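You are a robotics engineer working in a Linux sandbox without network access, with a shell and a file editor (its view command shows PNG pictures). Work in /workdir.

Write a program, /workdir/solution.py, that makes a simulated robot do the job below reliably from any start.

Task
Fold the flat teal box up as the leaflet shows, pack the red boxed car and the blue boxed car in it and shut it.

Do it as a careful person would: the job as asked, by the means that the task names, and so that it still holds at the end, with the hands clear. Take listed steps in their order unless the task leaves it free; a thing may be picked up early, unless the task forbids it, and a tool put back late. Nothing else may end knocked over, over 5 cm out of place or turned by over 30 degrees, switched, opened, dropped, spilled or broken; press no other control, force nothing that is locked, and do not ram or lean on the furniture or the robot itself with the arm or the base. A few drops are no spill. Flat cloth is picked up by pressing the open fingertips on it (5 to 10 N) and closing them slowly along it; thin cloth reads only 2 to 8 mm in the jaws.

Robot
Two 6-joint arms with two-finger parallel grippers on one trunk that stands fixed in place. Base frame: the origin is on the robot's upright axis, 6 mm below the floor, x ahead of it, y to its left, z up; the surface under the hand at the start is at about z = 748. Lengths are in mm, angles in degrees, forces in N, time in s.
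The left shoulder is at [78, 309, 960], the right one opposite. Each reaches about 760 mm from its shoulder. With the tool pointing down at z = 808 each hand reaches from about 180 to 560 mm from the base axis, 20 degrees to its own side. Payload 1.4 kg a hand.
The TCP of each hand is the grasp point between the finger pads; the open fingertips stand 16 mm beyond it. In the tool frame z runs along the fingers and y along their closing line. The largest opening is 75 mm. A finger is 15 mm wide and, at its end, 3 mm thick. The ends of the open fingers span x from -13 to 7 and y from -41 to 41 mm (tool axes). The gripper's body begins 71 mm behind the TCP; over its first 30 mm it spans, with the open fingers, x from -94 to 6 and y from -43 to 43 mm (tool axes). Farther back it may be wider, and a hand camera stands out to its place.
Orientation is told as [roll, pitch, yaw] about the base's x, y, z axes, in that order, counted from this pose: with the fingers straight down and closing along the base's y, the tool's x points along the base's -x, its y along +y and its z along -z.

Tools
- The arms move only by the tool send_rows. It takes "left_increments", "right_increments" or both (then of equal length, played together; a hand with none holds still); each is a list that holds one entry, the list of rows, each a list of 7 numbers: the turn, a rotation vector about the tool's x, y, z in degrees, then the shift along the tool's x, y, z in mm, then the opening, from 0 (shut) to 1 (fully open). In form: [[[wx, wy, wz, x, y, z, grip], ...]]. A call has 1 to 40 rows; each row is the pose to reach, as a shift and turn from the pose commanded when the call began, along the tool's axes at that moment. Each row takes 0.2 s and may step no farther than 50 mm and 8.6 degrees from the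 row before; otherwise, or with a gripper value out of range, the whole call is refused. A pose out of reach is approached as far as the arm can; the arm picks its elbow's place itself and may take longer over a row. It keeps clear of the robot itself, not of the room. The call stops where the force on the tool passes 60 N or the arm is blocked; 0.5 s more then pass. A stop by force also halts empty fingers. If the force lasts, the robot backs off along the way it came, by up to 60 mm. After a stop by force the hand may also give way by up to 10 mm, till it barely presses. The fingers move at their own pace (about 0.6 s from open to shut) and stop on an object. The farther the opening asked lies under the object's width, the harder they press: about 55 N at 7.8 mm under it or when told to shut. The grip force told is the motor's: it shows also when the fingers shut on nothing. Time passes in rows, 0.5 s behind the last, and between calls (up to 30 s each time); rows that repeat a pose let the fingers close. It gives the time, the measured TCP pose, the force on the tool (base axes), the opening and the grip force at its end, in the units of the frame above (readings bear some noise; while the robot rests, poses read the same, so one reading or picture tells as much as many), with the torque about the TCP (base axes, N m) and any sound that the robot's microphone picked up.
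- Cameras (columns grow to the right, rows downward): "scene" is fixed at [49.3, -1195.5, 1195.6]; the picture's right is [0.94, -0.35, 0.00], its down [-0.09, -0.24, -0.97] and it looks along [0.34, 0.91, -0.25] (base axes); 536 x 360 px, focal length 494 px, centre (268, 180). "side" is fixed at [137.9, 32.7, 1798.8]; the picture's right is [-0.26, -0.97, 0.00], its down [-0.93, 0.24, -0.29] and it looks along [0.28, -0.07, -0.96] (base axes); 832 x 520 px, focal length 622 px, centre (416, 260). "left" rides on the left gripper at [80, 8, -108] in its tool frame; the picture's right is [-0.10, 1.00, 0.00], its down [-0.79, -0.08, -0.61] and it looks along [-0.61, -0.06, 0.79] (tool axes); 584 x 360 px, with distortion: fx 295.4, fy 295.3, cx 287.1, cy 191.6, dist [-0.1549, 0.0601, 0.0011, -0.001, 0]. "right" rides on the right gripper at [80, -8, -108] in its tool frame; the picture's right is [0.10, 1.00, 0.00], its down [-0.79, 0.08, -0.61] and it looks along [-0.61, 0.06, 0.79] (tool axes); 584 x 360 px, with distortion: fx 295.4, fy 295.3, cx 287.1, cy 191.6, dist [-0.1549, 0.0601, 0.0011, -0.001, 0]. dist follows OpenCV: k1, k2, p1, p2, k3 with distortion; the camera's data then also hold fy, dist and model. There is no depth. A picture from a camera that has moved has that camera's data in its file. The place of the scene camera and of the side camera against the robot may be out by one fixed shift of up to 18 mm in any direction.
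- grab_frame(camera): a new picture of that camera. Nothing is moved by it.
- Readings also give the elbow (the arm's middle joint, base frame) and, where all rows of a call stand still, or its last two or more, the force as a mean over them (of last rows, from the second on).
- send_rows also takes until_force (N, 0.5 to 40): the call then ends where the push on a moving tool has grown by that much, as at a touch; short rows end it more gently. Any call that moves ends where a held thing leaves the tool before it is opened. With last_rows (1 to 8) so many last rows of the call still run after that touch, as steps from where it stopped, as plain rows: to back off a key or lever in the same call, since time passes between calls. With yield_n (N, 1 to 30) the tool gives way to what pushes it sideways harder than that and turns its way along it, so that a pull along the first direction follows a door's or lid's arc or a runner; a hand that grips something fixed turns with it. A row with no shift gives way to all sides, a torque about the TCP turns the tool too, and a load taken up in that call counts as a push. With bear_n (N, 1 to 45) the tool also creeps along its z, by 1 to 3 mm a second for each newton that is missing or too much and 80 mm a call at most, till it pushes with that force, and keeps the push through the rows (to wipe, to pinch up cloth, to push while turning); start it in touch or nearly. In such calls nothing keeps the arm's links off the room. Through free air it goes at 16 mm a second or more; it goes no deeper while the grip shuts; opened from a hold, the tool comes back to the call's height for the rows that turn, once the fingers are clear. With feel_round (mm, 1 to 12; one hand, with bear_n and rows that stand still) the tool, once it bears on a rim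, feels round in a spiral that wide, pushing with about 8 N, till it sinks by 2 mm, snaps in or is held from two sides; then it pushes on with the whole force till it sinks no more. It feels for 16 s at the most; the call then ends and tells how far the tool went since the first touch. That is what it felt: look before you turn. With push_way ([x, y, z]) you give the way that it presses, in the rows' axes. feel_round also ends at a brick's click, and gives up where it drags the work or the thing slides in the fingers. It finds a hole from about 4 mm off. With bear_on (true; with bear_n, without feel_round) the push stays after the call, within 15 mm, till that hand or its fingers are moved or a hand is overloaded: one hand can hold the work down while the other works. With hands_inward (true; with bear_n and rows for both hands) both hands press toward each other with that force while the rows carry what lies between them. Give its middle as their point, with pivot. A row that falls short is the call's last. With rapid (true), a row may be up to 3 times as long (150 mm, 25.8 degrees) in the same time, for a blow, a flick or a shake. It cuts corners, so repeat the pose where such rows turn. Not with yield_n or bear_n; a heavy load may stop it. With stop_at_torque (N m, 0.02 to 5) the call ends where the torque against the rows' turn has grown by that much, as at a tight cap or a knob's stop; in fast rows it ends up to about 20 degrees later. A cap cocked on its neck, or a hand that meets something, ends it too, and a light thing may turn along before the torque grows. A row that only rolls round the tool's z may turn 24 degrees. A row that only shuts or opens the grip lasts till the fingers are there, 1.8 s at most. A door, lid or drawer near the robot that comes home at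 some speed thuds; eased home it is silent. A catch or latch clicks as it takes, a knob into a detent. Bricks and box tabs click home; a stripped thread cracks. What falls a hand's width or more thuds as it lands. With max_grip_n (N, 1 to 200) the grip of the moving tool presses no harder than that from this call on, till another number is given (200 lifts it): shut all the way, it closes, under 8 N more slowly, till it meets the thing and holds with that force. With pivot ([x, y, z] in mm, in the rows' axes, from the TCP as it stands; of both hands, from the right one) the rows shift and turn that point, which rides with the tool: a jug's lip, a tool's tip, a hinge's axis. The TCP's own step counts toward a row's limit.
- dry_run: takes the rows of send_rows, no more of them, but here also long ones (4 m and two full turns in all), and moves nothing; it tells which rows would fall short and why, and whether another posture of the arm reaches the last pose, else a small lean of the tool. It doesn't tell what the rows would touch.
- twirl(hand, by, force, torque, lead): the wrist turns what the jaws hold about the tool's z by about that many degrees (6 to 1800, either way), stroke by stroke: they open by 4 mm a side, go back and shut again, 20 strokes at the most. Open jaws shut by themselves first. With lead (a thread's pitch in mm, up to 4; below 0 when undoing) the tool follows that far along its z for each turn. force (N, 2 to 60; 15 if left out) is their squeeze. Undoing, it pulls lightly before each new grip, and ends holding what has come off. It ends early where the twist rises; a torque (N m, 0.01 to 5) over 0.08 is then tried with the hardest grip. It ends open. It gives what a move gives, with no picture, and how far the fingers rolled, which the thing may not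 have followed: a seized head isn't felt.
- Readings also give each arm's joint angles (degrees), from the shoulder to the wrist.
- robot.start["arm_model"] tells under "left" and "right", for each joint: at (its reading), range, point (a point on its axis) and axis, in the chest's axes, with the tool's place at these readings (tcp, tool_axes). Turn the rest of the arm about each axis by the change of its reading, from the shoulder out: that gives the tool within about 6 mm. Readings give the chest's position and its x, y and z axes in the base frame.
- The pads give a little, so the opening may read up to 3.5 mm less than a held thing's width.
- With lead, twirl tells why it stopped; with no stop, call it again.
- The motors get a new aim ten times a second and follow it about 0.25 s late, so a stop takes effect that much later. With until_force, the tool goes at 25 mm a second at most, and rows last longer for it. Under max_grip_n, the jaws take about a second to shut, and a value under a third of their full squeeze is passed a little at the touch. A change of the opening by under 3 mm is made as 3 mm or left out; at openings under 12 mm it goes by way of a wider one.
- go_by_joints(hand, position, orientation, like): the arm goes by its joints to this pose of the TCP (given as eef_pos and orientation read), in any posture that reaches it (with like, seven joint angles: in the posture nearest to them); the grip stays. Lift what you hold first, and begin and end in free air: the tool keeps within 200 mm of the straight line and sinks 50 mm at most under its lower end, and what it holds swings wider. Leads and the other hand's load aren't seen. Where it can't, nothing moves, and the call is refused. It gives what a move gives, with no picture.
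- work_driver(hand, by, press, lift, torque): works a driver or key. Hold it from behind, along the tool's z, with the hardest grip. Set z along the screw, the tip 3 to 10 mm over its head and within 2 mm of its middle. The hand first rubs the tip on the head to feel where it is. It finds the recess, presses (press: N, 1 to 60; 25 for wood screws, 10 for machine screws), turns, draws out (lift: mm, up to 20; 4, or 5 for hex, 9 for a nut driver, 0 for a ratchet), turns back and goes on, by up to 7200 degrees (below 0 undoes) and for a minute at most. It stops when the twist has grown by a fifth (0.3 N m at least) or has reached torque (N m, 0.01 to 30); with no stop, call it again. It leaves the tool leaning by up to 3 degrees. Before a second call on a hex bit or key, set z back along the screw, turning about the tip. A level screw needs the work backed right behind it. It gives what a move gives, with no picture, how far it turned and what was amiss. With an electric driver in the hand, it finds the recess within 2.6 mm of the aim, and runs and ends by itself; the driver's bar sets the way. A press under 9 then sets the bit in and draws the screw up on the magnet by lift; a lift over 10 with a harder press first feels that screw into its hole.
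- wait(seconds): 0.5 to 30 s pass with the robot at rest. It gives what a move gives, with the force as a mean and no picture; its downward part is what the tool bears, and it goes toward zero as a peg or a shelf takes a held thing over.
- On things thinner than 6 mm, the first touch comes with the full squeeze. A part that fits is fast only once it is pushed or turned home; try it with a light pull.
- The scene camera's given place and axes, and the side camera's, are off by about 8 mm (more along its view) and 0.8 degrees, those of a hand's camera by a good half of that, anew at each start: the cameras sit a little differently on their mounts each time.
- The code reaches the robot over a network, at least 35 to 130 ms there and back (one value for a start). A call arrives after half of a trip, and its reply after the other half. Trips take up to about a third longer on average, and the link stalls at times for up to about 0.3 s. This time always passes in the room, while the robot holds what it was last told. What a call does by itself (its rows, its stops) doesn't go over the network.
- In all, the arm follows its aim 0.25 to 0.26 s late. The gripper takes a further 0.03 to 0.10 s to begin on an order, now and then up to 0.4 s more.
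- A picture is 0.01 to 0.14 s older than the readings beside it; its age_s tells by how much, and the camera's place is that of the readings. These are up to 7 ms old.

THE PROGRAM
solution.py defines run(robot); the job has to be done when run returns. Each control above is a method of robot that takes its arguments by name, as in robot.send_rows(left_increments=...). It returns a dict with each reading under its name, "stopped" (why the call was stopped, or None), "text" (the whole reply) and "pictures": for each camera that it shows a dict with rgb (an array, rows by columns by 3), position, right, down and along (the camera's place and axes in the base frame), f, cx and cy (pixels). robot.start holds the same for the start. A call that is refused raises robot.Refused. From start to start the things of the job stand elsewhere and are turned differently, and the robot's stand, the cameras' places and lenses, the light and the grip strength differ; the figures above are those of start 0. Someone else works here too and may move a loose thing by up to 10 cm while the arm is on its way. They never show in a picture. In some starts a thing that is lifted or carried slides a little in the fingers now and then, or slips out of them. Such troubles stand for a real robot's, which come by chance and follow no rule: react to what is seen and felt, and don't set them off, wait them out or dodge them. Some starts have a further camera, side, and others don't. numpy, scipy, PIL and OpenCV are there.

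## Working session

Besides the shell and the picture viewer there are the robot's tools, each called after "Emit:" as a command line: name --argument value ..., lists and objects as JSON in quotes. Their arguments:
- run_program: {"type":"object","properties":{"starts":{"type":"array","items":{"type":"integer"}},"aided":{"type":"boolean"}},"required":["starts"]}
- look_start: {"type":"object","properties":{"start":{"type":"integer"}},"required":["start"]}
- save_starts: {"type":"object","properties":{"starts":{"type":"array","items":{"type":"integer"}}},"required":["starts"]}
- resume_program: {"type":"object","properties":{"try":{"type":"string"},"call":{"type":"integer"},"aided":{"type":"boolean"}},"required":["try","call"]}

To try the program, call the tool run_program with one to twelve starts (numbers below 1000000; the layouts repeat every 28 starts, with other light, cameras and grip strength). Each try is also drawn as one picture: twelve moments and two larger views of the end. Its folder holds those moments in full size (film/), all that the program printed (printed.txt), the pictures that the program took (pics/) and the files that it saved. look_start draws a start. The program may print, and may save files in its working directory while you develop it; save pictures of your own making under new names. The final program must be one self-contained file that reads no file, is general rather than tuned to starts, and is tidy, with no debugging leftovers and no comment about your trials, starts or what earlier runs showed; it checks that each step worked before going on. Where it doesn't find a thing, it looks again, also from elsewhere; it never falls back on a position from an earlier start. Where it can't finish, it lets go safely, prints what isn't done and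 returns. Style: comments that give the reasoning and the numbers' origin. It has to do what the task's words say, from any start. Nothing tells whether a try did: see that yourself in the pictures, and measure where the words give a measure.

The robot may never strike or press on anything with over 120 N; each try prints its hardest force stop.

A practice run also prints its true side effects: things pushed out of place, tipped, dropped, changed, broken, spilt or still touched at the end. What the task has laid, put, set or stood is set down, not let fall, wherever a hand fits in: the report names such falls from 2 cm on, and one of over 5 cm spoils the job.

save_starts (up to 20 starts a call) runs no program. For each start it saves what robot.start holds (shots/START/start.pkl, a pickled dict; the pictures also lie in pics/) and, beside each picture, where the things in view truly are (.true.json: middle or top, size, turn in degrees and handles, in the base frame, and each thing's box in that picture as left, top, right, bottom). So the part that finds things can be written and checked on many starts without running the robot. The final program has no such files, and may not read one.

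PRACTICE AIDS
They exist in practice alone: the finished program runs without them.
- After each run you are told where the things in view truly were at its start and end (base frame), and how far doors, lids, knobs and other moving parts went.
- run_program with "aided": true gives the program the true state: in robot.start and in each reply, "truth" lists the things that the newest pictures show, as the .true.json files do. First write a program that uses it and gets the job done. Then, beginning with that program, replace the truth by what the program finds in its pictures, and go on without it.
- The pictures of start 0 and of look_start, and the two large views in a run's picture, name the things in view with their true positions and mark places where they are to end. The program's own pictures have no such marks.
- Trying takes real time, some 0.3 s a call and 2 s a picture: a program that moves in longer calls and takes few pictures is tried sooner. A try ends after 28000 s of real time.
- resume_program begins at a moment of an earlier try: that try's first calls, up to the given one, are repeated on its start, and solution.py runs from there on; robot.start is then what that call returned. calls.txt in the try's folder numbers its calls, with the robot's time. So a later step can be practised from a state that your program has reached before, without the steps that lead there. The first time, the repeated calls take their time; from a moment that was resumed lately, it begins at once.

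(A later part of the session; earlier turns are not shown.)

```bash
cd /workdir && cat src/f_*.py src/g_*.py
```

```text
# ---------------------------------------------------------- seeing the cars

Car = namedtuple('Car', 'place yaw length score')
CAR_LENGTH, CAR_HEIGHT = 86, 28             # middle of the sizes; the width is 0.42 of the length
CAR_SCORE = 0.45                            # a carton scores 0.5 to 1, other things of its colour less
# Points along the four sides of a carton, in lengths, with their outward normals.
CAR_RIM = np.array([(a, s * 0.21, 0, s) for s in (-1, 1) for a in np.linspace(-0.43, 0.43, 6)]
                   + [(s * 0.5, a, s, 0) for s in (-1, 1) for a in np.linspace(-0.16, 0.16, 6)])
# How white the print on a carton's top is: a car on a white panel, and a band with its name.
CAR_PRINT = vec(*map(int, '366533322223334553'
                          '398544444444445883'
                          '398222000002333883'
                          '399986312478888983'
                          '388888888888888883'
                          '211244444444441112'
                          '222244444444441122'))
CAR_TOP = np.array([(x / 18, y * 0.06) for y in range(-3, 4) for x in np.arange(-8.5, 9)])


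def car_images(view, colour):
    """A tint that is high on the carton, also under glare, and low on the wood
    and its shadows; and the whiteness."""
    r, g, b = rgb = np.moveaxis(cv2.GaussianBlur(view.rgb, (0, 0), 0.7), 2, 0)
    if colour == 'red':
        tint = (r - g - 1.2 * np.maximum(g - b, 0)) / (r + g + 150)
    else:
        tint = (b - np.maximum(g, r - 40)) / (b + g + 40)
    return tint, cv2.GaussianBlur(rgb.min(0), (0, 0), 1)


def outline_marks(view, tint, places, axes, length, margin):
    """How clearly the tint ends at each side of a carton, and how much of that side is in view."""
    rim, out = places[:, None] + length * CAR_RIM[:, :2] @ axes.T, CAR_RIM[:, 2:] @ axes.T
    # The outline runs along the foot of the sides in view and the top of the others.
    outline = rim + Z * CAR_HEIGHT * (np.sum((view.eye - rim) * out, axis=2, keepdims=True) < 0)
    pixels = view.pixels(np.array([outline + k * margin * out for k in (-1.2, -0.7, -0.2, 1.3)]))
    *inside, outside = sample(tint, pixels)             # one of the inner probes meets the top's thin border
    free = view.lookup(view.free, pixels[0])
    return np.array([np.tanh((np.max(inside, axis=0) - outside) / 0.1) * free, free]).reshape(2, -1, 4, 6).mean(3)


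def print_marks(view, tint, white, places, axes, length):
    """How like the print a carton's top is, either way round, and how much of it is in view."""
    pixels = view.pixels(places[:, None] + Z * CAR_HEIGHT + length * CAR_TOP @ axes.T)
    free = view.lookup(view.free, pixels)
    weights = free / (free.sum(1, keepdims=True) + 1e-6)

    def covariance(a, b):
        return np.sum(weights * a * b, -1) - np.sum(weights * a, -1) * np.sum(weights * b, -1)

    prints, white = np.array([[CAR_PRINT], [CAR_PRINT[::-1]]]), sample(white, pixels).astype(float)
    likeness = covariance(prints, white) / np.sqrt((covariance(prints, prints) + .1) * (covariance(white, white) + 20))
    coloured = np.clip(-covariance(prints, view.lookup(tint, pixels)) / 0.03, 0, 1)
    seen = np.tile(free.mean(1) ** 2, (2, 1))
    return np.array([(likeness * coloured * seen).T, seen.T])


def car_scores(images, places, yaw, length, margin):
    """How well a carton shows at each of the places, from 0 to 1.  The print
    counts most, since the outline is lost against a mat of the same colour."""
    axes = turn(Z * yaw)[:, :2]
    total, seen = sum(np.dstack([outline_marks(view, tint, places, axes, length, margin),
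                                 print_marks(view, tint, white, places, axes, length)])
                      for view, (tint, white) in images.items()
                      if view.lookup(view.free, view.pixels(places + Z * CAR_HEIGHT / 2)).any())
    marks = total / np.maximum(seen, 1)
    return np.sort(marks[:, :4], axis=1) @ vec(.12, .12, .08, .08) + 0.6 * marks[:, 4:].max(1)


def grid(centre, half, step):
    steps = np.arange(-half, half + 0.1, step)
    return centre + np.array([(x, y, 0) for x in steps for y in steps])


def car_width(view, colour, car):
    """The width of a carton that has been found, from a closer fit of its length."""
    images, places = {view: car_images(view, colour)}, grid(car.place, 1.5, 0.5)
    return 0.42 * max(car.length + np.arange(-4, 4.1, 0.5),
                      key=lambda length: car_scores(images, places, car.yaw, length, 0.7).max())


def find_car(views, colour, near, reach):
    """The likeliest carton of that colour within `reach` of `near`, at its height."""
    images, places = {view: car_images(view, colour) for view in views}, grid(near, reach, 5)
    places = places[np.any([view.lookup(cv2.dilate(tint, np.ones((35, 35))) * view.free > 0.07,
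                                        view.pixels(places + Z * CAR_HEIGHT / 2))
                            for view, (tint, _) in images.items()], axis=0)]
    best = Car(near, 0, CAR_LENGTH, 0)
    if len(places) == 0:
        return best
    yaws = np.arange(0, 180, 10)
    scores = np.array([car_scores(images, places, yaw, CAR_LENGTH, 3.5) for yaw in yaws])
    for _ in range(2):
        k, at = np.unravel_index(scores.argmax(), scores.shape)
        fine = grid(places[at], 6, 1.5)
        for yaw, length in product(yaws[k] + np.arange(-7.5, 8, 2.5), CAR_LENGTH + vec(-7, -3.5, 0, 3.5, 7)):
            found = car_scores(images, fine, yaw, length, 1.5)
            if found.max() > best.score:
                best = Car(fine[found.argmax()], yaw, length, found.max())
        scores[:, np.linalg.norm(places - places[at], axis=1) < 12] = -1
    return best

# ------------------------------------------------- keeping track of the work

# Views of the left hand, mirrored for the right: x and y looked at, the
# camera's heading, lean and its heading, distance.  The first is for parking.
SURVEY = ((430, 225, 160, 15, 160, 380), (430, 50, 135, 15, 135, 390),
          (430, 30, 85, 12, 110, 360), (420, 0, 185, 18, 125, 340))
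CAR_VIEWS = ((470, 200, 175, 12, 170, 310), (320, 190, 100, 5, 60, 330), (340, 290, 150, -8, 150, 340))


class Bench:
    """What is known of the box and the cars, and the looks that keep it true."""

    def __init__(self, robot):
        self.link = Link(robot)
        self.arms = self.left, self.right = self.link.arms
        self.frame = Frame(vec(390, 0, 740), 0.0)       # the first search starts here
        self.angles = dict.fromkeys(NAMES, 0.0)
        self.loose = {}                                 # creases that can spring back, with their range
        self.unsure = {}                                # those of them that were worked since last seen
        self.place = None                               # where the box should be: x, y, yaw
        self.holder = self.carrier = None               # the arm that holds a wall, or a car
        self.cars = {}
        self.car_widths = []                            # as felt in each grip; both cartons are alike

    def other(self, arm):
        return self.right if arm is self.left else self.left

    def on_table(self, x, y, yaw=0):
        return Frame(vec(x, y, self.frame.origin[2]), yaw)

    def viewpoint(self, arm, x, y, camera, lean, toward, distance):
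        R = tool(arm.sign * camera, lean, arm.sign * toward)
        # This line of sight runs through the part of the picture that the hand leaves free.
        eye = self.on_table(x, arm.sign * y).origin - R @ vec(-.38, 0, .925) * distance
        return Pose(eye - R @ vec(80, 0, -108), R, OPEN, np.zeros(6))

    def view_from(self, arm, viewpoint):
        arm.travel(self.viewpoint(arm, *viewpoint))
        arm.trim()
        return View(arm, self.link.picture(arm))

    def park(self, *arms):
        self.link.travel({arm: self.viewpoint(arm, *SURVEY[0]) for arm in arms}, rest=0, grip=200)

    def survey(self):
        """Find the flat blank and the cars, and calibrate the arms on the blank."""
        self.park(*self.arms)
        views, sights = [], []
        for arm in self.arms:
            views += [self.view_from(arm, viewpoint) for viewpoint in SURVEY]
            self.park(arm)
            self.other(arm).neighbour = arm.balls(arm.q)
        for view in views:
            frames = [view.search(self.on_table(390, 0, yaw), {}, 200, 30, 12) for yaw in range(-120, 181, 60)]
            fit = view.fit(max(frames, key=lambda f: f[0])[1], {}, UNCALIBRATED,
                           reaches=(24, 16, 12, 8, 5, 2.5, 2.5))
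            DEV.look(self, view, fit, 'survey')  #dev
            if fit.share > 0.8 and fit.found > 100:
                sights.append((view, fit))
        expect(all(sum(view.arm is arm for view, _ in sights) >= 3 for arm in self.arms), 'the blank is not in sight')
        self.frame = calibrate(self.arms, sights)
        for view in views:
            view.locate()
        self.cars = {colour: find_car(views, colour, self.on_table(400, 180 * arm.sign).origin, 280)
                     for colour, arm in zip(('red', 'blue'), self.arms)}
        DEV.anchor(self)  #dev

    # The box

    def fit_box(self, view, frame):
        angles = dict(self.angles)
        play = {name: 3 if abs(angle) > 5 or name in self.unsure else 0.7 for name, angle in angles.items()}
        fit = view.fit(frame, angles, play=play, skip=self.unsure)
        for name in filter(self.unsure.get, NAMES):
            angles[name] = fit.angles[name] = view.scan(fit, name, *self.unsure[name])
        if self.unsure:
            fit = view.fit(self.on_table(*fit.frame.origin[:2], fit.frame.yaw), angles, play=play,
                           reaches=(5, 3.5, 2.5, 2.5))
        return fit

    def look(self, arm):
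        """Bring the box's place and its creases up to date from this hand's camera."""
        def merit(fit):
            return fit.found * fit.share

        view = View(arm, self.link.picture(arm))
        fit = max((self.fit_box(view, frame) for frame in
                   (self.frame, view.search(self.frame, self.angles, 32, 8, 4)[1])), key=merit)
        if fit.share < 0.7:
            wide = view.search(self.frame, self.angles, 126, 42, 7)[1]
            fit = max(fit, self.fit_box(view, view.search(wide, self.angles, 20, 8, 4)[1]), key=merit)
        DEV.look(self, view, fit, 'look')  #dev
        expect(fit.share > 0.55 and fit.found > 30, 'the box does not look as it should')
        arm.frame, self.frame = fit.frame, self.on_table(*fit.frame.origin[:2], fit.frame.yaw)
        for name, doubt in zip(NAMES, np.sqrt(np.diag(fit.covariance))[6:]):
            if doubt < 2.6 and name in self.loose:
                self.angles[name] = fit.angles[name]
                self.unsure.pop(name, None)
            elif name in self.unsure and abs(fit.angles[name]) < 15 and fit.seen[name] > 8:
                self.angles[name] = 0               # from above, a flat panel looks like a slightly raised one
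        return view

    def find_box(self):
        """Look from farther off, with all loose creases in doubt."""
        for viewpoint, arm in product(SURVEY[:0:-1], self.arms):
            self.unsure = dict(self.loose)
            arm.travel(self.viewpoint(arm, *viewpoint))
            try:
                return self.look(arm)
            except Trouble:
                continue
            finally:
                self.park(arm)
        raise Trouble('the box is not in sight')

    def worked(self, name, peak):
        """Card that was bent to `peak` springs back to a good half of it."""
        self.angles[name] = max(self.angles[name], 0.58 * (peak - 14))
        high = np.clip(peak, self.loose.get(name, (0, 0))[1], 108)
        self.loose[name] = self.unsure[name] = (-40 if 'ear' in name else 0, high)

    def is_at(self, place, slack=1):
        return (norm(self.frame.origin[:2] - place[:2]) < 16 * slack
                and abs(wrap(self.frame.yaw - place[2])) < 5 * slack)

    def hover(self, arm, point, R, gap=OPEN):
        """Go to a point above the work, look, and set the jaws."""
        arm.frame = self.frame
        self.link.travel({arm: arm.at(point, R, OPEN)}, rest=2, grip=200)
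        arm.trim()
        view = self.look(arm)
        expect(not self.place or self.is_at(self.place, 2.5), 'the box has left its place')
        arm.go(arm.at(point, R, OPEN), arm.at(point, R, gap))
        return view

    # The cars

    def arm_for(self, colour):
        return self.left if colour == 'red' else self.right

    def seek_car(self, colour):
        """Unless a car's place is known, look from more and more places, on its own side first."""
        for arm in sorted(self.arms, key=lambda arm: arm is not self.arm_for(colour)):
            if self.cars[colour].score > CAR_SCORE:
                return
            views = []
            for viewpoint in CAR_VIEWS + SURVEY[1:3]:
                views.append(self.view_from(arm, viewpoint))
                self.cars[colour] = find_car(views, colour, self.on_table(400, 180 * arm.sign).origin, 280)
                DEV.car(self, views, colour)  #dev
                if self.cars[colour].score > CAR_SCORE + 0.08:
                    break
            self.park(arm)
        expect(self.cars[colour].score > CAR_SCORE, f'the {colour} car is not in sight')
```

```bash
cd /workdir && cat src/h_*.py; cat w_cars.py; cat gr.sh
```

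```text
# ------------------------------------------------ moving the box and the cars

# Places of the box (x, y, yaw) where both arms reach the creases of a stage.
FOR_SIDES, FOR_FRONT = (334, 0, 0), (398, 22, -49)
FOR_BACK, FOR_WING, FOR_LID = (325, 60, -66), (380, 60, -77), (332, 32, -66)
# Where the cars wait (x, y, the camera's heading), clear of the box in all of them.
WAITING = {'red': (492, 215, 180), 'blue': (250, -252, 270)}
CAR_GRIP = 4                                # N: a weak carton gives way at little more
OVER_WALL = 64                              # a car's underside while it crosses a wall of 45 mm
SIDE_WALLS = 'right wall', 'left wall'
FRONT_HOLD = vec(-65.5, 25, 20), tool(270, 15, 90)


def wall_hold(angle, name='right wall', along=35, lean=10, camera=180):
    """Fingertips low on a side wall that stands at `angle`."""
    point = Shape({name: angle}).spot(name, 14, along, CARD / 2)[0]
    return point, turn(PANELS[name].axis * (angle - 90)) @ tool(camera, lean)


def tipped(hold, edge, angle):
    """The hold when the tray is tipped about its floor's edge at u = `edge`."""
    R = turn(V * np.copysign(angle, edge))
    return U * edge + R @ (hold[0] - U * edge), R @ hold[1]


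def on_car(place, height, camera, pitch=0, cant=0, opening=0):
    """Pose with the fingertips at `height` on both sides of a car.  The pads
    widen away from the camera, so their middle lies 6 mm from the tips."""
    R = tool(camera, np.hypot(pitch, cant), camera + atan(cant, pitch))
    return Pose(place + Z * height + heading(camera) * 6 - TIP * R[:, 2], R, opening, np.zeros(6))


class Mover(Bench):
    def between(self, start, place, t):
        """The box's frame part of the way to a place.  It stays near the robot
        for as long as it can, since the leaflet stands close behind the lid."""
        x, y = place[:2] - start.origin[:2]
        return Frame(start.origin + vec(t * x - t * (1 - t) * abs(x), t * y, 0),
                     start.yaw + t * wrap(place[2] - start.yaw))

    @staticmethod
    def slide(arm, spot, way, R, gap):
        """Draw a thing along with the fingertips, which grip it just better than the table does."""
        press = -Z * 8
        arm.go(arm.at(spot + Z * 8, R, gap), step=15)
        arm.go(arm.at(spot, R, gap), arm.at(spot, R, gap, force=press),
               arm.at(spot + way, R, gap, force=press + 3 * way / max(norm(way), 10)), step=7, rest=1)
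        arm.go(arm.at(spot + way, R, gap), arm.at(spot + way + Z * 100, R, gap), rest=1)

    def drag(self, x, y):
        """Slide the flat blank toward a place."""
        shift = (x, y) - self.frame.origin[:2]
        way = np.r_[shift * 110 / max(110, norm(shift)), 0] @ self.frame.axes
        spot = (self.frame.from_base(self.on_table(385, 0).origin) - way / 2).clip(-60, 60) + Z * CARD
        arm = self.left if self.frame.to_base(spot + way / 2)[1] > 0 else self.right
        camera = 130 * arm.sign - self.frame.yaw
        R = tool(camera, 10, camera)
        self.hover(arm, spot + Z * 85, R)
        self.slide(arm, spot, way, R, OPEN)
        self.frame = Frame(self.frame.to_base(0.85 * way), self.frame.yaw)
        self.look(arm)
        DEV.note('dragged')  #dev
        self.park(arm)

    def pinch(self, arm, hold):
        """Take hold of a standing wall."""
        (point, R), thickness = hold, 8.8 if hold is FRONT_HOLD else 2.2        # as the jaws read them
        self.hover(arm, point - R[:, 2] * 70, R, 32)
        arm.go(arm.at(point, R, 32), step=12)
        expect(arm.tip()[2] < point[2] + 9, 'the fingers did not get down over the wall')
        arm.jaws(0, grip=48, rest=3)
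        DEV.note('pinched', arm)  #dev
        expect(abs(arm.width - thickness) < 1 + thickness / 4, 'the wall is not between the fingers')
        self.holder = arm

    def carry(self, arm, hold, place):
        """Slide the box by the wall that is held."""
        start, poses = arm.frame, []
        for t in sweep(0, 1, 0.2):
            arm.frame = self.between(start, place, t)
            poses.append(arm.at(*hold))
        self.place, self.frame = place, self.on_table(*place)
        arm.go(*poses, step=8, swing=3, rest=2)
        DEV.note('carried', arm)  #dev

    def unpinch(self, arm, hold):
        point, R = hold
        arm.go(arm.at(point, R))
        arm.jaws(24)
        self.holder = None
        arm.go(arm.at(point - R[:, 2] * 65, R, 24), step=20)

    def let_go(self):
        """Ease off, set down a car that is held, and draw back along the fingers."""
        for arm in sorted(self.arms, key=lambda arm: arm is self.holder):
            p, R = arm.pose()
            here, height = Pose(p, R, arm.aim.opening, np.zeros(6)), p[2] - self.frame.origin[2]
            with suppress(Trouble):
                arm.travel(here)
                if arm is self.carrier and arm.width > 20:
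                    arm.go(here._replace(p=p - Z * (height - TIP - 6)), step=7, rest=2)
            with suppress(Trouble):
                arm.jaws(min(OPEN, arm.width + 16) if arm.width > 1 else 0)
                arm.go(arm.aim._replace(p=arm.aim.p - R[:, 2] * np.clip(170 - height, 0, 80)), step=15)
        self.holder = self.carrier = None
        for arm in self.arms:
            with suppress(Trouble):
                self.park(arm)
                self.link.resync(arm)
        DEV.note('let go')  #dev

    def wall_holds(self, place):
        """Holds by which an arm gets the box to a place or part of the way, the best first."""
        walls = [name for name in SIDE_WALLS if self.angles[name] > 48]
        holds = [(arm, wall_hold(self.angles[name], name, along, lean, camera)) for lean, along, name, camera, arm in
                 product((0, 12, -12, 22, -22), (0, 35, -35), walls, (180, 0), self.arms)]
        if self.angles['front wall'] == 90:             # locked; later the lid stands between the side walls
            holds.insert(0, (self.left, FRONT_HOLD))
        for t, (arm, hold) in product((1, 0.75, 0.5, 0.25), holds):
            (point, R), poses = hold, []
            for part in (0, t / 2, t):
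                arm.frame = self.between(self.frame, place, part)
                poses += [arm.at(point, R), arm.at(point - R[:, 2] * 70, R)]
            if arm.can_reach(*poses, elbow=40):
                yield arm, hold, (*arm.frame.origin[:2], arm.frame.yaw)

    def hold_at(self, arm, hold, place):
        """Have the box at a place, held by a wall and pressed to the table."""
        if not self.holder:
            self.pinch(arm, hold)
        if not self.is_at(place):
            self.carry(arm, hold, place)
        self.place = place
        arm.go(arm.at(*hold, force=-Z * 6), rest=1)

    def bring(self, place, slack=1):
        """Move the box to a place by one of its side walls."""
        for _ in range(5):
            if self.is_at(place, slack):
                self.place = place
                return
            self.place = None
            self.park(*self.arms)
            arm, hold, goal = next(self.wall_holds(place), (None,) * 3)
            expect(arm, 'no wall is within reach')
            DEV.say('bring', arm.name, hold[0], np.round(goal))  #dev
            self.pinch(arm, hold)
            self.carry(arm, hold, goal)
            self.unpinch(arm, hold)
            arm.jaws(OPEN, rest=2)
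            self.look(arm)
            self.park(arm)
        raise Trouble('the box does not get to its place')

    def grasp(self, arm, place, yaw):
        """The most upright grasp of a car, if any is within reach: camera, pitch, cant."""
        home = atan(*(arm.points[0] - place)[1::-1]) % 360
        for lean in sorted(range(-32, 41, 8), key=abs):
            for camera in sorted((yaw % 360, (yaw + 180) % 360), key=lambda c: abs(c - home)):
                grasp = camera, lean * cos(home - camera), np.clip(lean * sin(home - camera), -14, 14)
                if arm.can_reach(on_car(place, 5, *grasp), on_car(place, 70, *grasp)):
                    return grasp

    def draw_out(self, arm, colour):
        """Slide a car out from under the robot's shelf by the far end of its top."""
        car = self.cars[colour]
        expect(car.place[0] < SHELF_EDGE[0] + 90, f'the {colour} car is out of reach')
        arm.frame, R = Frame(car.place, 0), tool(150 * arm.sign, 44)
        spot, way = heading(car.yaw) * cos(car.yaw) * 26 + vec(4, 0, CAR_HEIGHT), U * (275 - car.place[0])
        arm.travel(arm.at(spot + way + Z * 80, R))
        self.slide(arm, spot, way, R, 0)
        self.cars[colour] = car._replace(place=car.place + 0.85 * way)

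    def pick_car(self, arm, colour):
        """Grip a car and raise it just off the table."""
        for _ in range(6):
            car = self.cars[colour]
            grasp = self.grasp(arm, car.place, car.yaw)
            if not grasp:
                self.draw_out(arm, colour)
                continue
            arm.travel(on_car(car.place, 70, *grasp, OPEN), rest=2)
            arm.trim()
            views = [View(arm, self.link.picture(arm))]
            seen = self.cars[colour] = find_car(views, colour, car.place, 110)
            DEV.car(self, views, colour)  #dev
            expect(seen.score > CAR_SCORE, f'the {colour} car is not where it was')
            if norm(seen.place - car.place) < 15 and abs(wrap(seen.yaw - car.yaw, 180)) < 12:
                break
        else:
            raise Trouble(f'the hand does not get over the {colour} car')
        self.cars[colour] = seen._replace(score=0)       # its place is in doubt until it is set down
        grasp = (grasp[0] + wrap(seen.yaw - grasp[0], 180),) + grasp[1:]
        # Under a force limit the jaws shut in steps of 3 mm.  The last should end 1 mm into the carton, at 5 N.
        width = min(self.car_widths, default=car_width(views[0], colour, seen) - 0.3)
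        gap = 64 + (round(width) - 1 - 64) % 3
        arm.go(on_car(seen.place, 55, *grasp, gap), on_car(seen.place, 8, *grasp, gap), step=12, rest=1)
        DEV.say('width', round(width, 1), 'gap', gap, arm.width)  #dev
        expect(norm(arm.pose()[0] - arm.aim.p) < 10, f'the fingers did not get down beside the {colour} car')
        arm.jaws(0, grip=CAR_GRIP, rest=2)
        DEV.note(f'gripped {colour} {np.round(grasp)}', arm)  #dev
        expect(20 < arm.width < 46, f'the {colour} car is not between the fingers')
        self.carrier = arm
        self.car_widths.append(arm.width + arm.squeeze / 14)            # the pads give 1 mm under 14 N
        arm.go(on_car(seen.place, 19, *grasp), step=6)
        return grasp[:2]

    def carry_car(self, arm, colour, stops, pitch=0):
        """Carry it by way of (place, height of its underside, camera) stops."""
        arm.go(*(on_car(place, 8 + height, camera, pitch) for place, height, camera in stops), step=14, swing=6, rest=1)
        expect(arm.width > 20, f'the {colour} car has left the fingers')

    def set_car_down(self, arm, colour, place, camera, pitch=0):
        # Aiming low makes up for the arm's friction, so the car stands before it is let go.
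        arm.go(on_car(place, 4, camera, pitch), step=7, rest=2)
        DEV.note(f'set {colour} {arm.pose()[0] - arm.aim.p}', arm)  #dev
        expect(arm.pose()[0][2] < arm.aim.p[2] + 13, f'the {colour} car does not get down')
        opening = arm.width + 12
        arm.go(on_car(place, 7, camera, pitch), on_car(place, 7, camera, pitch, 0, opening))
        self.carrier = None
        arm.go(on_car(place, 75, camera, pitch, 0, opening), step=15, grip=200)
        self.cars[colour] = self.cars[colour]._replace(place=place, yaw=camera, score=1)

    def put_aside(self, colour):
        """Move a car to its waiting place, unless the blank still lies there."""
        x, y, camera = WAITING[colour]
        goal = self.on_table(x, y, camera)
        outline = self.frame.from_base(goal.to_base(np.c_[CAR_RIM[:, :2] * (105, 170), 0 * CAR_RIM[:, 0]]))
        if any(panel.covers(outline).any() for panel in PANELS.values()):
            return
        self.seek_car(colour)
        if norm(self.cars[colour].place - goal.origin) < 10 and abs(wrap(self.cars[colour].yaw - camera, 180)) < 20:
            return
        arm = self.arm_for(colour)
        first, pitch = self.pick_car(arm, colour)
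        start = self.cars[colour].place
        # The way bends toward the middle of the table, where nothing else stands.
        middle = (start + 2 * goal.origin) / 3 - V * arm.sign * min(30, 0.1 * norm(start - goal.origin))
        self.carry_car(arm, colour, [(middle, 11, camera), (goal.origin, 11, camera)], pitch)
        self.set_car_down(arm, colour, goal.origin, camera, pitch)
        self.park(arm)

    def is_packed(self, colour):
        car = self.cars[colour]
        return car.score > CAR_SCORE and PANELS['floor'].covers(self.frame.from_base(car.place) * 1.25)

    def pack(self, colour):
        """Set a car in its half of the tray.  It goes low as far as it can."""
        arm = self.arm_for(colour)
        self.seek_car(colour)
        if self.is_packed(colour):
            return
        first, pitch = self.pick_car(arm, colour)
        goal = self.frame.to_base((2, 30 * arm.sign, CARD))
        if arm is self.left:
            beside, camera = self.frame.to_base((0, 125, 0)), (self.frame.yaw + 180) % 360
            before = camera
        else:                               # between the lid and the robot's body
            beside, camera, before = self.frame.to_base((100, -130, 0)), self.frame.yaw % 360, 264
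        self.carry_car(arm, colour, [((self.cars[colour].place + beside) / 2, 11, (first + before) / 2),
                                     (beside, 11, before), (beside, OVER_WALL, before)], pitch)
        over = OVER_WALL + max(0, arm.aim.p[2] - arm.pose()[0][2])       # the loaded arm sags
        DEV.note(f'over {over:.0f}', arm)  #dev
        self.carry_car(arm, colour, [(beside, over, before), ((beside + goal) / 2, over, before),
                                     (goal, over - 4, camera), (goal, 15, camera)], pitch)
        self.set_car_down(arm, colour, goal, camera, pitch)
        arm.jaws(OPEN, rest=2)
        views = [self.look(arm)]
        self.cars[colour] = find_car(views, colour, goal, 40)
        DEV.car(self, views, colour)  #dev
        expect(self.is_packed(colour), f'the {colour} car is not in the box')


import sys; sys.path.insert(0,'/workdir')
import box
from box import *
from devh import *
box.ATTEMPTS=5; box.print=lambda *a:0
def run(robot):
    job=Job(Counted(robot)); DEV.dump('start.pkl',{k:v for k,v in robot.start.items() if k!='pictures'})
    job.attempt(STEPS[0][1])
    def again(job):
        for k in range(4):
            for colour in ('red','blue'):
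                arm=job.arm_for(colour); job.seek_car(colour); cam,pitch=job.pick_car(arm,colour); p=job.cars[colour].place
                job.carry_car(arm,colour,[(p,45,cam),(p,45,cam+8),(p,11,cam)],pitch); job.set_car_down(arm,colour,p,cam,pitch); job.park(arm)
    job.attempt(again)
for d in runs/$1_*; do echo -n "${d#runs/}: "; grep -E "gripped|crack|set (red|blue)|width|TROUBLE.*car" $d/dev.txt | sed 's/\[[^]]*crack[^]]*\]/CRACK/; s/\[[^]]*\]//g; s/<.*//' | awk '/width/{printf "| %s>%s ", $4, $7} /gripped/{printf "%s %s %s ", substr($4,1,1), $5, $6} /s set/{printf "(%s %s) ", $5, $6} /CRACK|TROUBLE/{printf "%s %s ", $3, $4}'; echo; done
```

```bash
cd /workdir && cat w_grip.py; echo ------; cat w_grip2.py; echo -----; cat devh.py; echo ----; cat w_all.py; ls runs | tail -40; diff <(cat src_bak_081/h_*.py) <(cat src/h_*.py)
```

```text
import re,random,pickle
def run(robot):
    hand='left' if robot.start['left_eef_pos'][2]<800 else 'right'
    t=[robot.start['t']]
    def fmt(r):
        dt=r['t']-t[0]; t[0]=r['t']
        return r[hand+'_grip_width'],r[hand+'_finger_force'],round(dt,1),('C' if 'crack' in r['text'] else '')+('L' if 'held thing' in r['text'] else '')
    def jaws(w,n=1,**k): return fmt(robot.send_rows(**{hand+'_increments':[[[0,0,0,0,0,0,w/75]]*n]},**k))
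    rnd=random.SystemRandom(); w=40; out=[]
    while w>14 and len(out)<70:
        L=rnd.choice((1,1,2,3,5,8,11))
        jaws(w+20); s=jaws(round(w)+rnd.choice((8,9,10)),max_grip_n=200)[0]
        a=jaws(0,1,max_grip_n=L); b=fmt(robot.wait(seconds=0.5)); w=b[0]
        out.append((L,s,a,b))
    pickle.dump(out,open('grips.pkl','wb'))
------
import re
def run(robot):
    hand='right'
    t=[robot.start['t']]; s=[1]
    def jaws(ws,move=0,**k):
        s[0]*=-1
        r=robot.send_rows(**{hand+'_increments':[[[0,0,0,0,0,s[0]*move*(i+1),w/75] for i,w in enumerate(ws)]]},**k)
        dt=r['t']-t[0]; t[0]=r['t']
        note=[l for l in r['text'].split('\n') if not l.startswith(('stops so far','t:','left_','right_','left joints','right joints','chest','truth'))]
        return f"{r[hand+'_grip_width']}/{r[hand+'_finger_force']}/{dt:.1f}s{note or ''}"
    print(robot.grab_frame(camera='right')['text'], robot.grab_frame(camera='right').keys())
    print(robot.dry_run(right_increments=[[[0,0,0,0,0,0,1]]]))
    for w in (50,40,30,25,20,17,15,13): print(w,*[jaws([75],2) and jaws([w],2) for _ in range(4)])
    print('small',jaws([50]),*[(w,jaws([w])) for w in (49,48,47,46,44,42,40,37,34,31,27,23)])
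    jaws([75],max_grip_n=3)
    for n in range(1,7): print(n,*[jaws([75]*n,2) and jaws([0]*n,2) for _ in range(6)])
    jaws([75],max_grip_n=12)
    for n in range(1,3): print(n,*[jaws([75]*n,2) and jaws([0]*n,2) for _ in range(6)])
    jaws([75],max_grip_n=25)
    for n in range(1,3): print(n,*[jaws([75]*n,2) and jaws([0]*n,2) for _ in range(6)])
-----
"""development hooks: logging, truth, checkpoints"""
import pickle, numpy as np
from lib0 import SHORT
np.set_printoptions(precision=1,suppress=True,linewidth=170)
LONG={v:k for k,v in {'LS':'left wall','RS':'right wall','LFE':'left front ear','RFE':'right front ear','LBE':'left back ear','RBE':'right back ear','FW':'front wall','WT':'wall top','IW':'inner wall','BW':'back wall','LID':'lid','LW':'left wing','RW':'right wing','FL':'flap'}.items()}
def load(path):
    f=open(path,'rb'); L=[]
    while 1:
        try: L.append(pickle.load(f))
        except EOFError: return L
class Counted:
    def __init__(s,r): s._r=r; s.start=r.start; s.Refused=r.Refused; DEV.take(r.start)
    def __getattr__(s,k):
        f=getattr(s._r,k)
        def g(**a):
            DEV.n+=1; r=f(**a); DEV.take(r); return r
        return g
class Dev:
    n=0; t=0; tips=[]; ang={}; seen={}; box=None; cars=[]; truth=[]; verbose=True; dry=False
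    def take(s,r):
        s.t=r.get('t',s.t); s.truth=r.get('truth',[]); cars=[]
        for t in s.truth:
            n=t['name']
            if n=='flat teal box': s.box=[*t['centre'],(t['yaw']+270)%360-180,t['tilt']]
            elif n[14:] in SHORT: s.ang[SHORT[n[14:]]]=t['now']
            elif n=='boxed car': cars.append(t)
        s.cars=cars
    def dump(s,name,x):
        if not s.dry:
            with open(name,'ab') as f: pickle.dump(x,f)
    def say(s,*a):
        if not s.dry:
            with open('dev.txt','a') as f: print(f'{s.n} {s.t:.0f}s',*a,file=f)
    def log(s,link,todo):
        r=link.reply; note=[l for l in r['text'].split('\n') if not l.startswith(('stops so far','t:','left_','right_','left joints','right joints','chest','truth'))]
        if note: s.say('NOTE',note)
        s.dump('log.pkl',dict(n=s.n,t=r['t'],**{a.name:dict(frm=a.sent,path=np.array([q for q,_ in todo.get(a,[])[:40]]),q=a.q,w=a.width,bias=a.bias,F=r[a.name+'_ft_force'],tip=a.tip()) for a in link.arms}))
    def note(s,tag,arm=None,side=None):
        ch=' '.join(f'{k}{v:.0f}' for k,v in sorted(s.ang.items()) if abs(v-s.seen.get(k,0))>1.5 and not s.seen.update({k:v}))
        b=s.box and ' '.join(f'{x:.0f}' for x in s.box)
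        s.say(tag,*([arm.tip(side),arm.width,f'g{arm.squeeze:.0f}'] if arm else []),'' if b==s.seen.get('box') else f'<{b}>',ch); s.seen['box']=b
    off=None
    def rel(s,frame):
        "frame error against the truth, in the box's axes, less the calibration's own shift"
        from box import Frame,vec,wrap
        if not s.box or s.off is None: return ''
        t=Frame(s.off.to_base(vec(*s.box[:3])),s.box[3]+s.off.yaw); return np.r_[t.from_base(frame.origin),wrap(frame.yaw-t.yaw)]
    def anchor(s,job):
        from box import Frame,vec,turn,Z
        if not s.box: return
        y=job.frame.yaw-s.box[3]; s.off=Frame(job.frame.origin-turn(Z*y)@vec(*s.box[:3]),y); s.say('anchor',job.frame.origin-s.box[:3],round(y,1))
        for c in job.cars: s.car(job,[],c)
    def keep(s,job,view,**k):
        a=view.arm; s.dump('looks.pkl',dict(n=s.n,h=a.name,c=view.lens,q=view.q,arms=[(b.q,b.width,b.errors) for b in job.arms],frame=tuple(job.frame),angles=dict(job.angles),unsure=dict(job.unsure),ang=dict(s.ang),box=s.box,cars=s.cars,**k))
    def look(s,job,view,fit,tag):
        s.keep(job,view,tag=tag,fit=(fit.angles,fit.axes,fit.origin))
        if tag=='survey': return
        d=np.sqrt(np.diag(fit.covariance))[6:]
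        s.say(tag,view.arm.name[0],f'{fit.share:.2f}/{fit.found}',s.rel(fit.frame),*[f"{LONG[k]}{'?' if k in job.unsure else ''}{a:.0f}/{s.ang.get(LONG[k],0):.0f}~{e:.1f}" for (k,a),e in zip(fit.angles.items(),d) if k in LONG and (k in job.unsure or s.ang and abs(a-s.ang.get(LONG[k],0))>4)])
    def tips_seen(s,job,arm,side,tag=''):
        "both fingertips in the box frame as the camera tells them, against the readings"
        from box import View,UNCALIBRATED,vec,turn
        if s.dry: return
        v=View(arm,job.link.picture(arm)); ang={k:s.ang.get(n,0) for k,n in LONG.items()}
        f=v.fit(arm.frame,ang,UNCALIBRATED,reaches=(16,12,8,5,2.5,2.5)); p,R=arm.pose()
        s.keep(job,v,tag='tips')
        s.note(f"{tag} {f.share:.2f}/{f.found} seen {(p+arm.fingertip(R,arm.width,arm.frame.axes@side)-f.origin)@f.axes} {(p+arm.fingertip(R,arm.width,-arm.frame.axes@side)-f.origin)@f.axes} read {arm.tip(-side)} F{job.link.reply[arm.name+'_ft_force']} g{job.link.reply[arm.name+'_finger_force']}",arm,side)
    def trouble(s,e):
        import traceback
        s.note('TROUBLE '+str(e)+' '+' '.join(f'{f.name}:{f.lineno}' for f in traceback.extract_tb(e.__traceback__)[1:] if f.name not in ('expect','go','move','play')))
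    def views(s,job):
        from box import vec,tool
        for arm,vp in ((job.left,(325,60,75,-10,75,260)),(job.left,(325,60,115,10,115,240)),(job.right,(325,-60,156,10,156,240))):
            try: arm.travel(job.viewpoint(arm,*vp)); s.peek(job,arm); job.park(arm)
            except Exception as e: s.say('view',e)
    def peek(s,job,arm):
        from box import View
        if not s.dry: s.keep(job,View(arm,job.link.picture(arm)),tag='peek')
    def car(s,job,views,colour):
        from box import wrap,vec
        c=job.cars[colour]; e=''
        if views: s.keep(job,views[-1],tag='car',colour=colour,car=tuple(c))
        if s.cars and s.off is not None:
            t=min(s.cars,key=lambda t:np.linalg.norm(t['centre']-c.place)); e=np.r_[(c.place-s.off.to_base(t['centre']))[:2],wrap(c.yaw-t['yaw']-s.off.yaw,180)]
        s.say('car',colour,c.place,f'{c.yaw:.0f} score {c.score:.2f} err',e)
    def save(s,job,name):
        if s.dry: return
        l=job.link; r,rep=l.robot,l.reply; l.robot=l.reply=None
        pickle.dump((job,s.n,s.ang,s.off),open(f'state_{name}.pkl','wb')); l.robot,l.reply=r,rep; s.say('SAVED',name)
    def restore(s,robot,path):
        job,s.n,ang,s.off=pickle.load(open(path,'rb')); s.ang.update(ang); job.link.robot=Counted(robot); job.link.reply=robot.start; job.link.__dict__.setdefault("clicks",0); return job
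DEV=Dev()
----
import sys; sys.path.insert(0,'/workdir')
import box,traceback,glob
from box import *
from devh import *
box.ATTEMPTS=5; box.print=lambda *a:0
def run(robot):
    k0=0
    if robot.start['t']>1:
        f=[f for f in sorted(glob.glob('/workdir/runs/*/state_*.pkl')) if f[14:17]>='073']
        key=[*robot.start['left_eef_pos'],*robot.start['right_eef_pos']]
        f=min(f[::-1],key=lambda f:round(norm(np.concatenate([a.reading[0] for a in pickle.load(open(f,'rb'))[0].arms])-key),2))
        job=DEV.restore(robot,f); k0=int(f[f.rindex('_')+1:-4]); DEV.say('FROM',f)
    else: job=Job(Counted(robot))
    DEV.dump('start.pkl',load(f[:f.rindex('/')]+'/start.pkl')[0] if k0 else {k:v for k,v in robot.start.items() if k!='pictures'})
    for k in range(k0,len(STEPS)):
        if k>k0: DEV.save(job,k)
        if not job.attempt(STEPS[k][1]): print('FAILED',k); return
    DEV.say('DONE')
081_start19
081_start2
081_start4
081_start7
081_start8
082_start4
083_start17
084_start4
085_start7
086_start7
087_start16
087_start19
087_start2
087_start20
087_start21
087_start22
087_start23
087_start24
087_start25
087_start26
087_start27
087_start7
088_start16
089_start16
090_start25
091_start20
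092_start16
093_start16
094_start16
095_start16
096_start20
097_start16
098_start20
099_start20
100_start16
101_start25
102_start16
102_start25
102_start8
102_start9
8c8
< CAR_GRIP = 9                                # N: holds a carton without denting it
---
> CAR_GRIP = 4                                # N: a weak carton gives way at little more
65c65
<     def pinch(self, arm, hold, thickness):
---
>     def pinch(self, arm, hold):
67c67
<         point, R = hold
---
>         (point, R), thickness = hold, 8.8 if hold is FRONT_HOLD else 2.2        # as the jaws read them
115,118c115,120
<         for t, lean, along, name, camera, arm in product((1, 0.75, 0.5, 0.25), (0, 12, -12, 22, -22), (0, 35, -35),
<                                                          walls, (180, 0), self.arms):
<             point, R = hold = wall_hold(self.angles[name], name, along, lean, camera)
<             poses = []
---
>         holds = [(arm, wall_hold(self.angles[name], name, along, lean, camera)) for lean, along, name, camera, arm in
>                  product((0, 12, -12, 22, -22), (0, 35, -35), walls, (180, 0), self.arms)]
>         if self.angles['front wall'] == 90:             # locked; later the lid stands between the side walls
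>             holds.insert(0, (self.left, FRONT_HOLD))
>         for t, (arm, hold) in product((1, 0.75, 0.5, 0.25), holds):
>             (point, R), poses = hold, []
125c127
<     def hold_at(self, arm, hold, thickness, place):
---
>     def hold_at(self, arm, hold, place):
128c130
<             self.pinch(arm, hold, thickness)
---
>             self.pinch(arm, hold)
145c147
<             self.pinch(arm, hold, 2.2)
---
>             self.pinch(arm, hold)
189a192
>         self.cars[colour] = seen._replace(score=0)       # its place is in doubt until it is set down
191c194,198
<         arm.go(on_car(seen.place, 55, *grasp, 66), on_car(seen.place, 8, *grasp, 66), step=12, rest=1)
---
>         # Under a force limit the jaws shut in steps of 3 mm.  The last should end 1 mm into the carton, at 5 N.
>         width = min(self.car_widths, default=car_width(views[0], colour, seen) - 0.3)
>         gap = 64 + (round(width) - 1 - 64) % 3
>         arm.go(on_car(seen.place, 55, *grasp, gap), on_car(seen.place, 8, *grasp, gap), step=12, rest=1)
>         DEV.say('width', round(width, 1), 'gap', gap, arm.width)  #dev
196a204
>         self.car_widths.append(arm.width + arm.squeeze / 14)            # the pads give 1 mm under 14 N
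202,207c210
<         try:
<             arm.go(*(on_car(place, 8 + height, camera, pitch) for place, height, camera in stops),
<                    step=14, swing=6, rest=1)
<         finally:
<             self.cars[colour] = self.cars[colour]._replace(
<                 place=self.on_table(*arm.pose()[0][:2]).origin, score=0)
---
>         arm.go(*(on_car(place, 8 + height, camera, pitch) for place, height, camera in stops), step=14, swing=6, rest=1)
```

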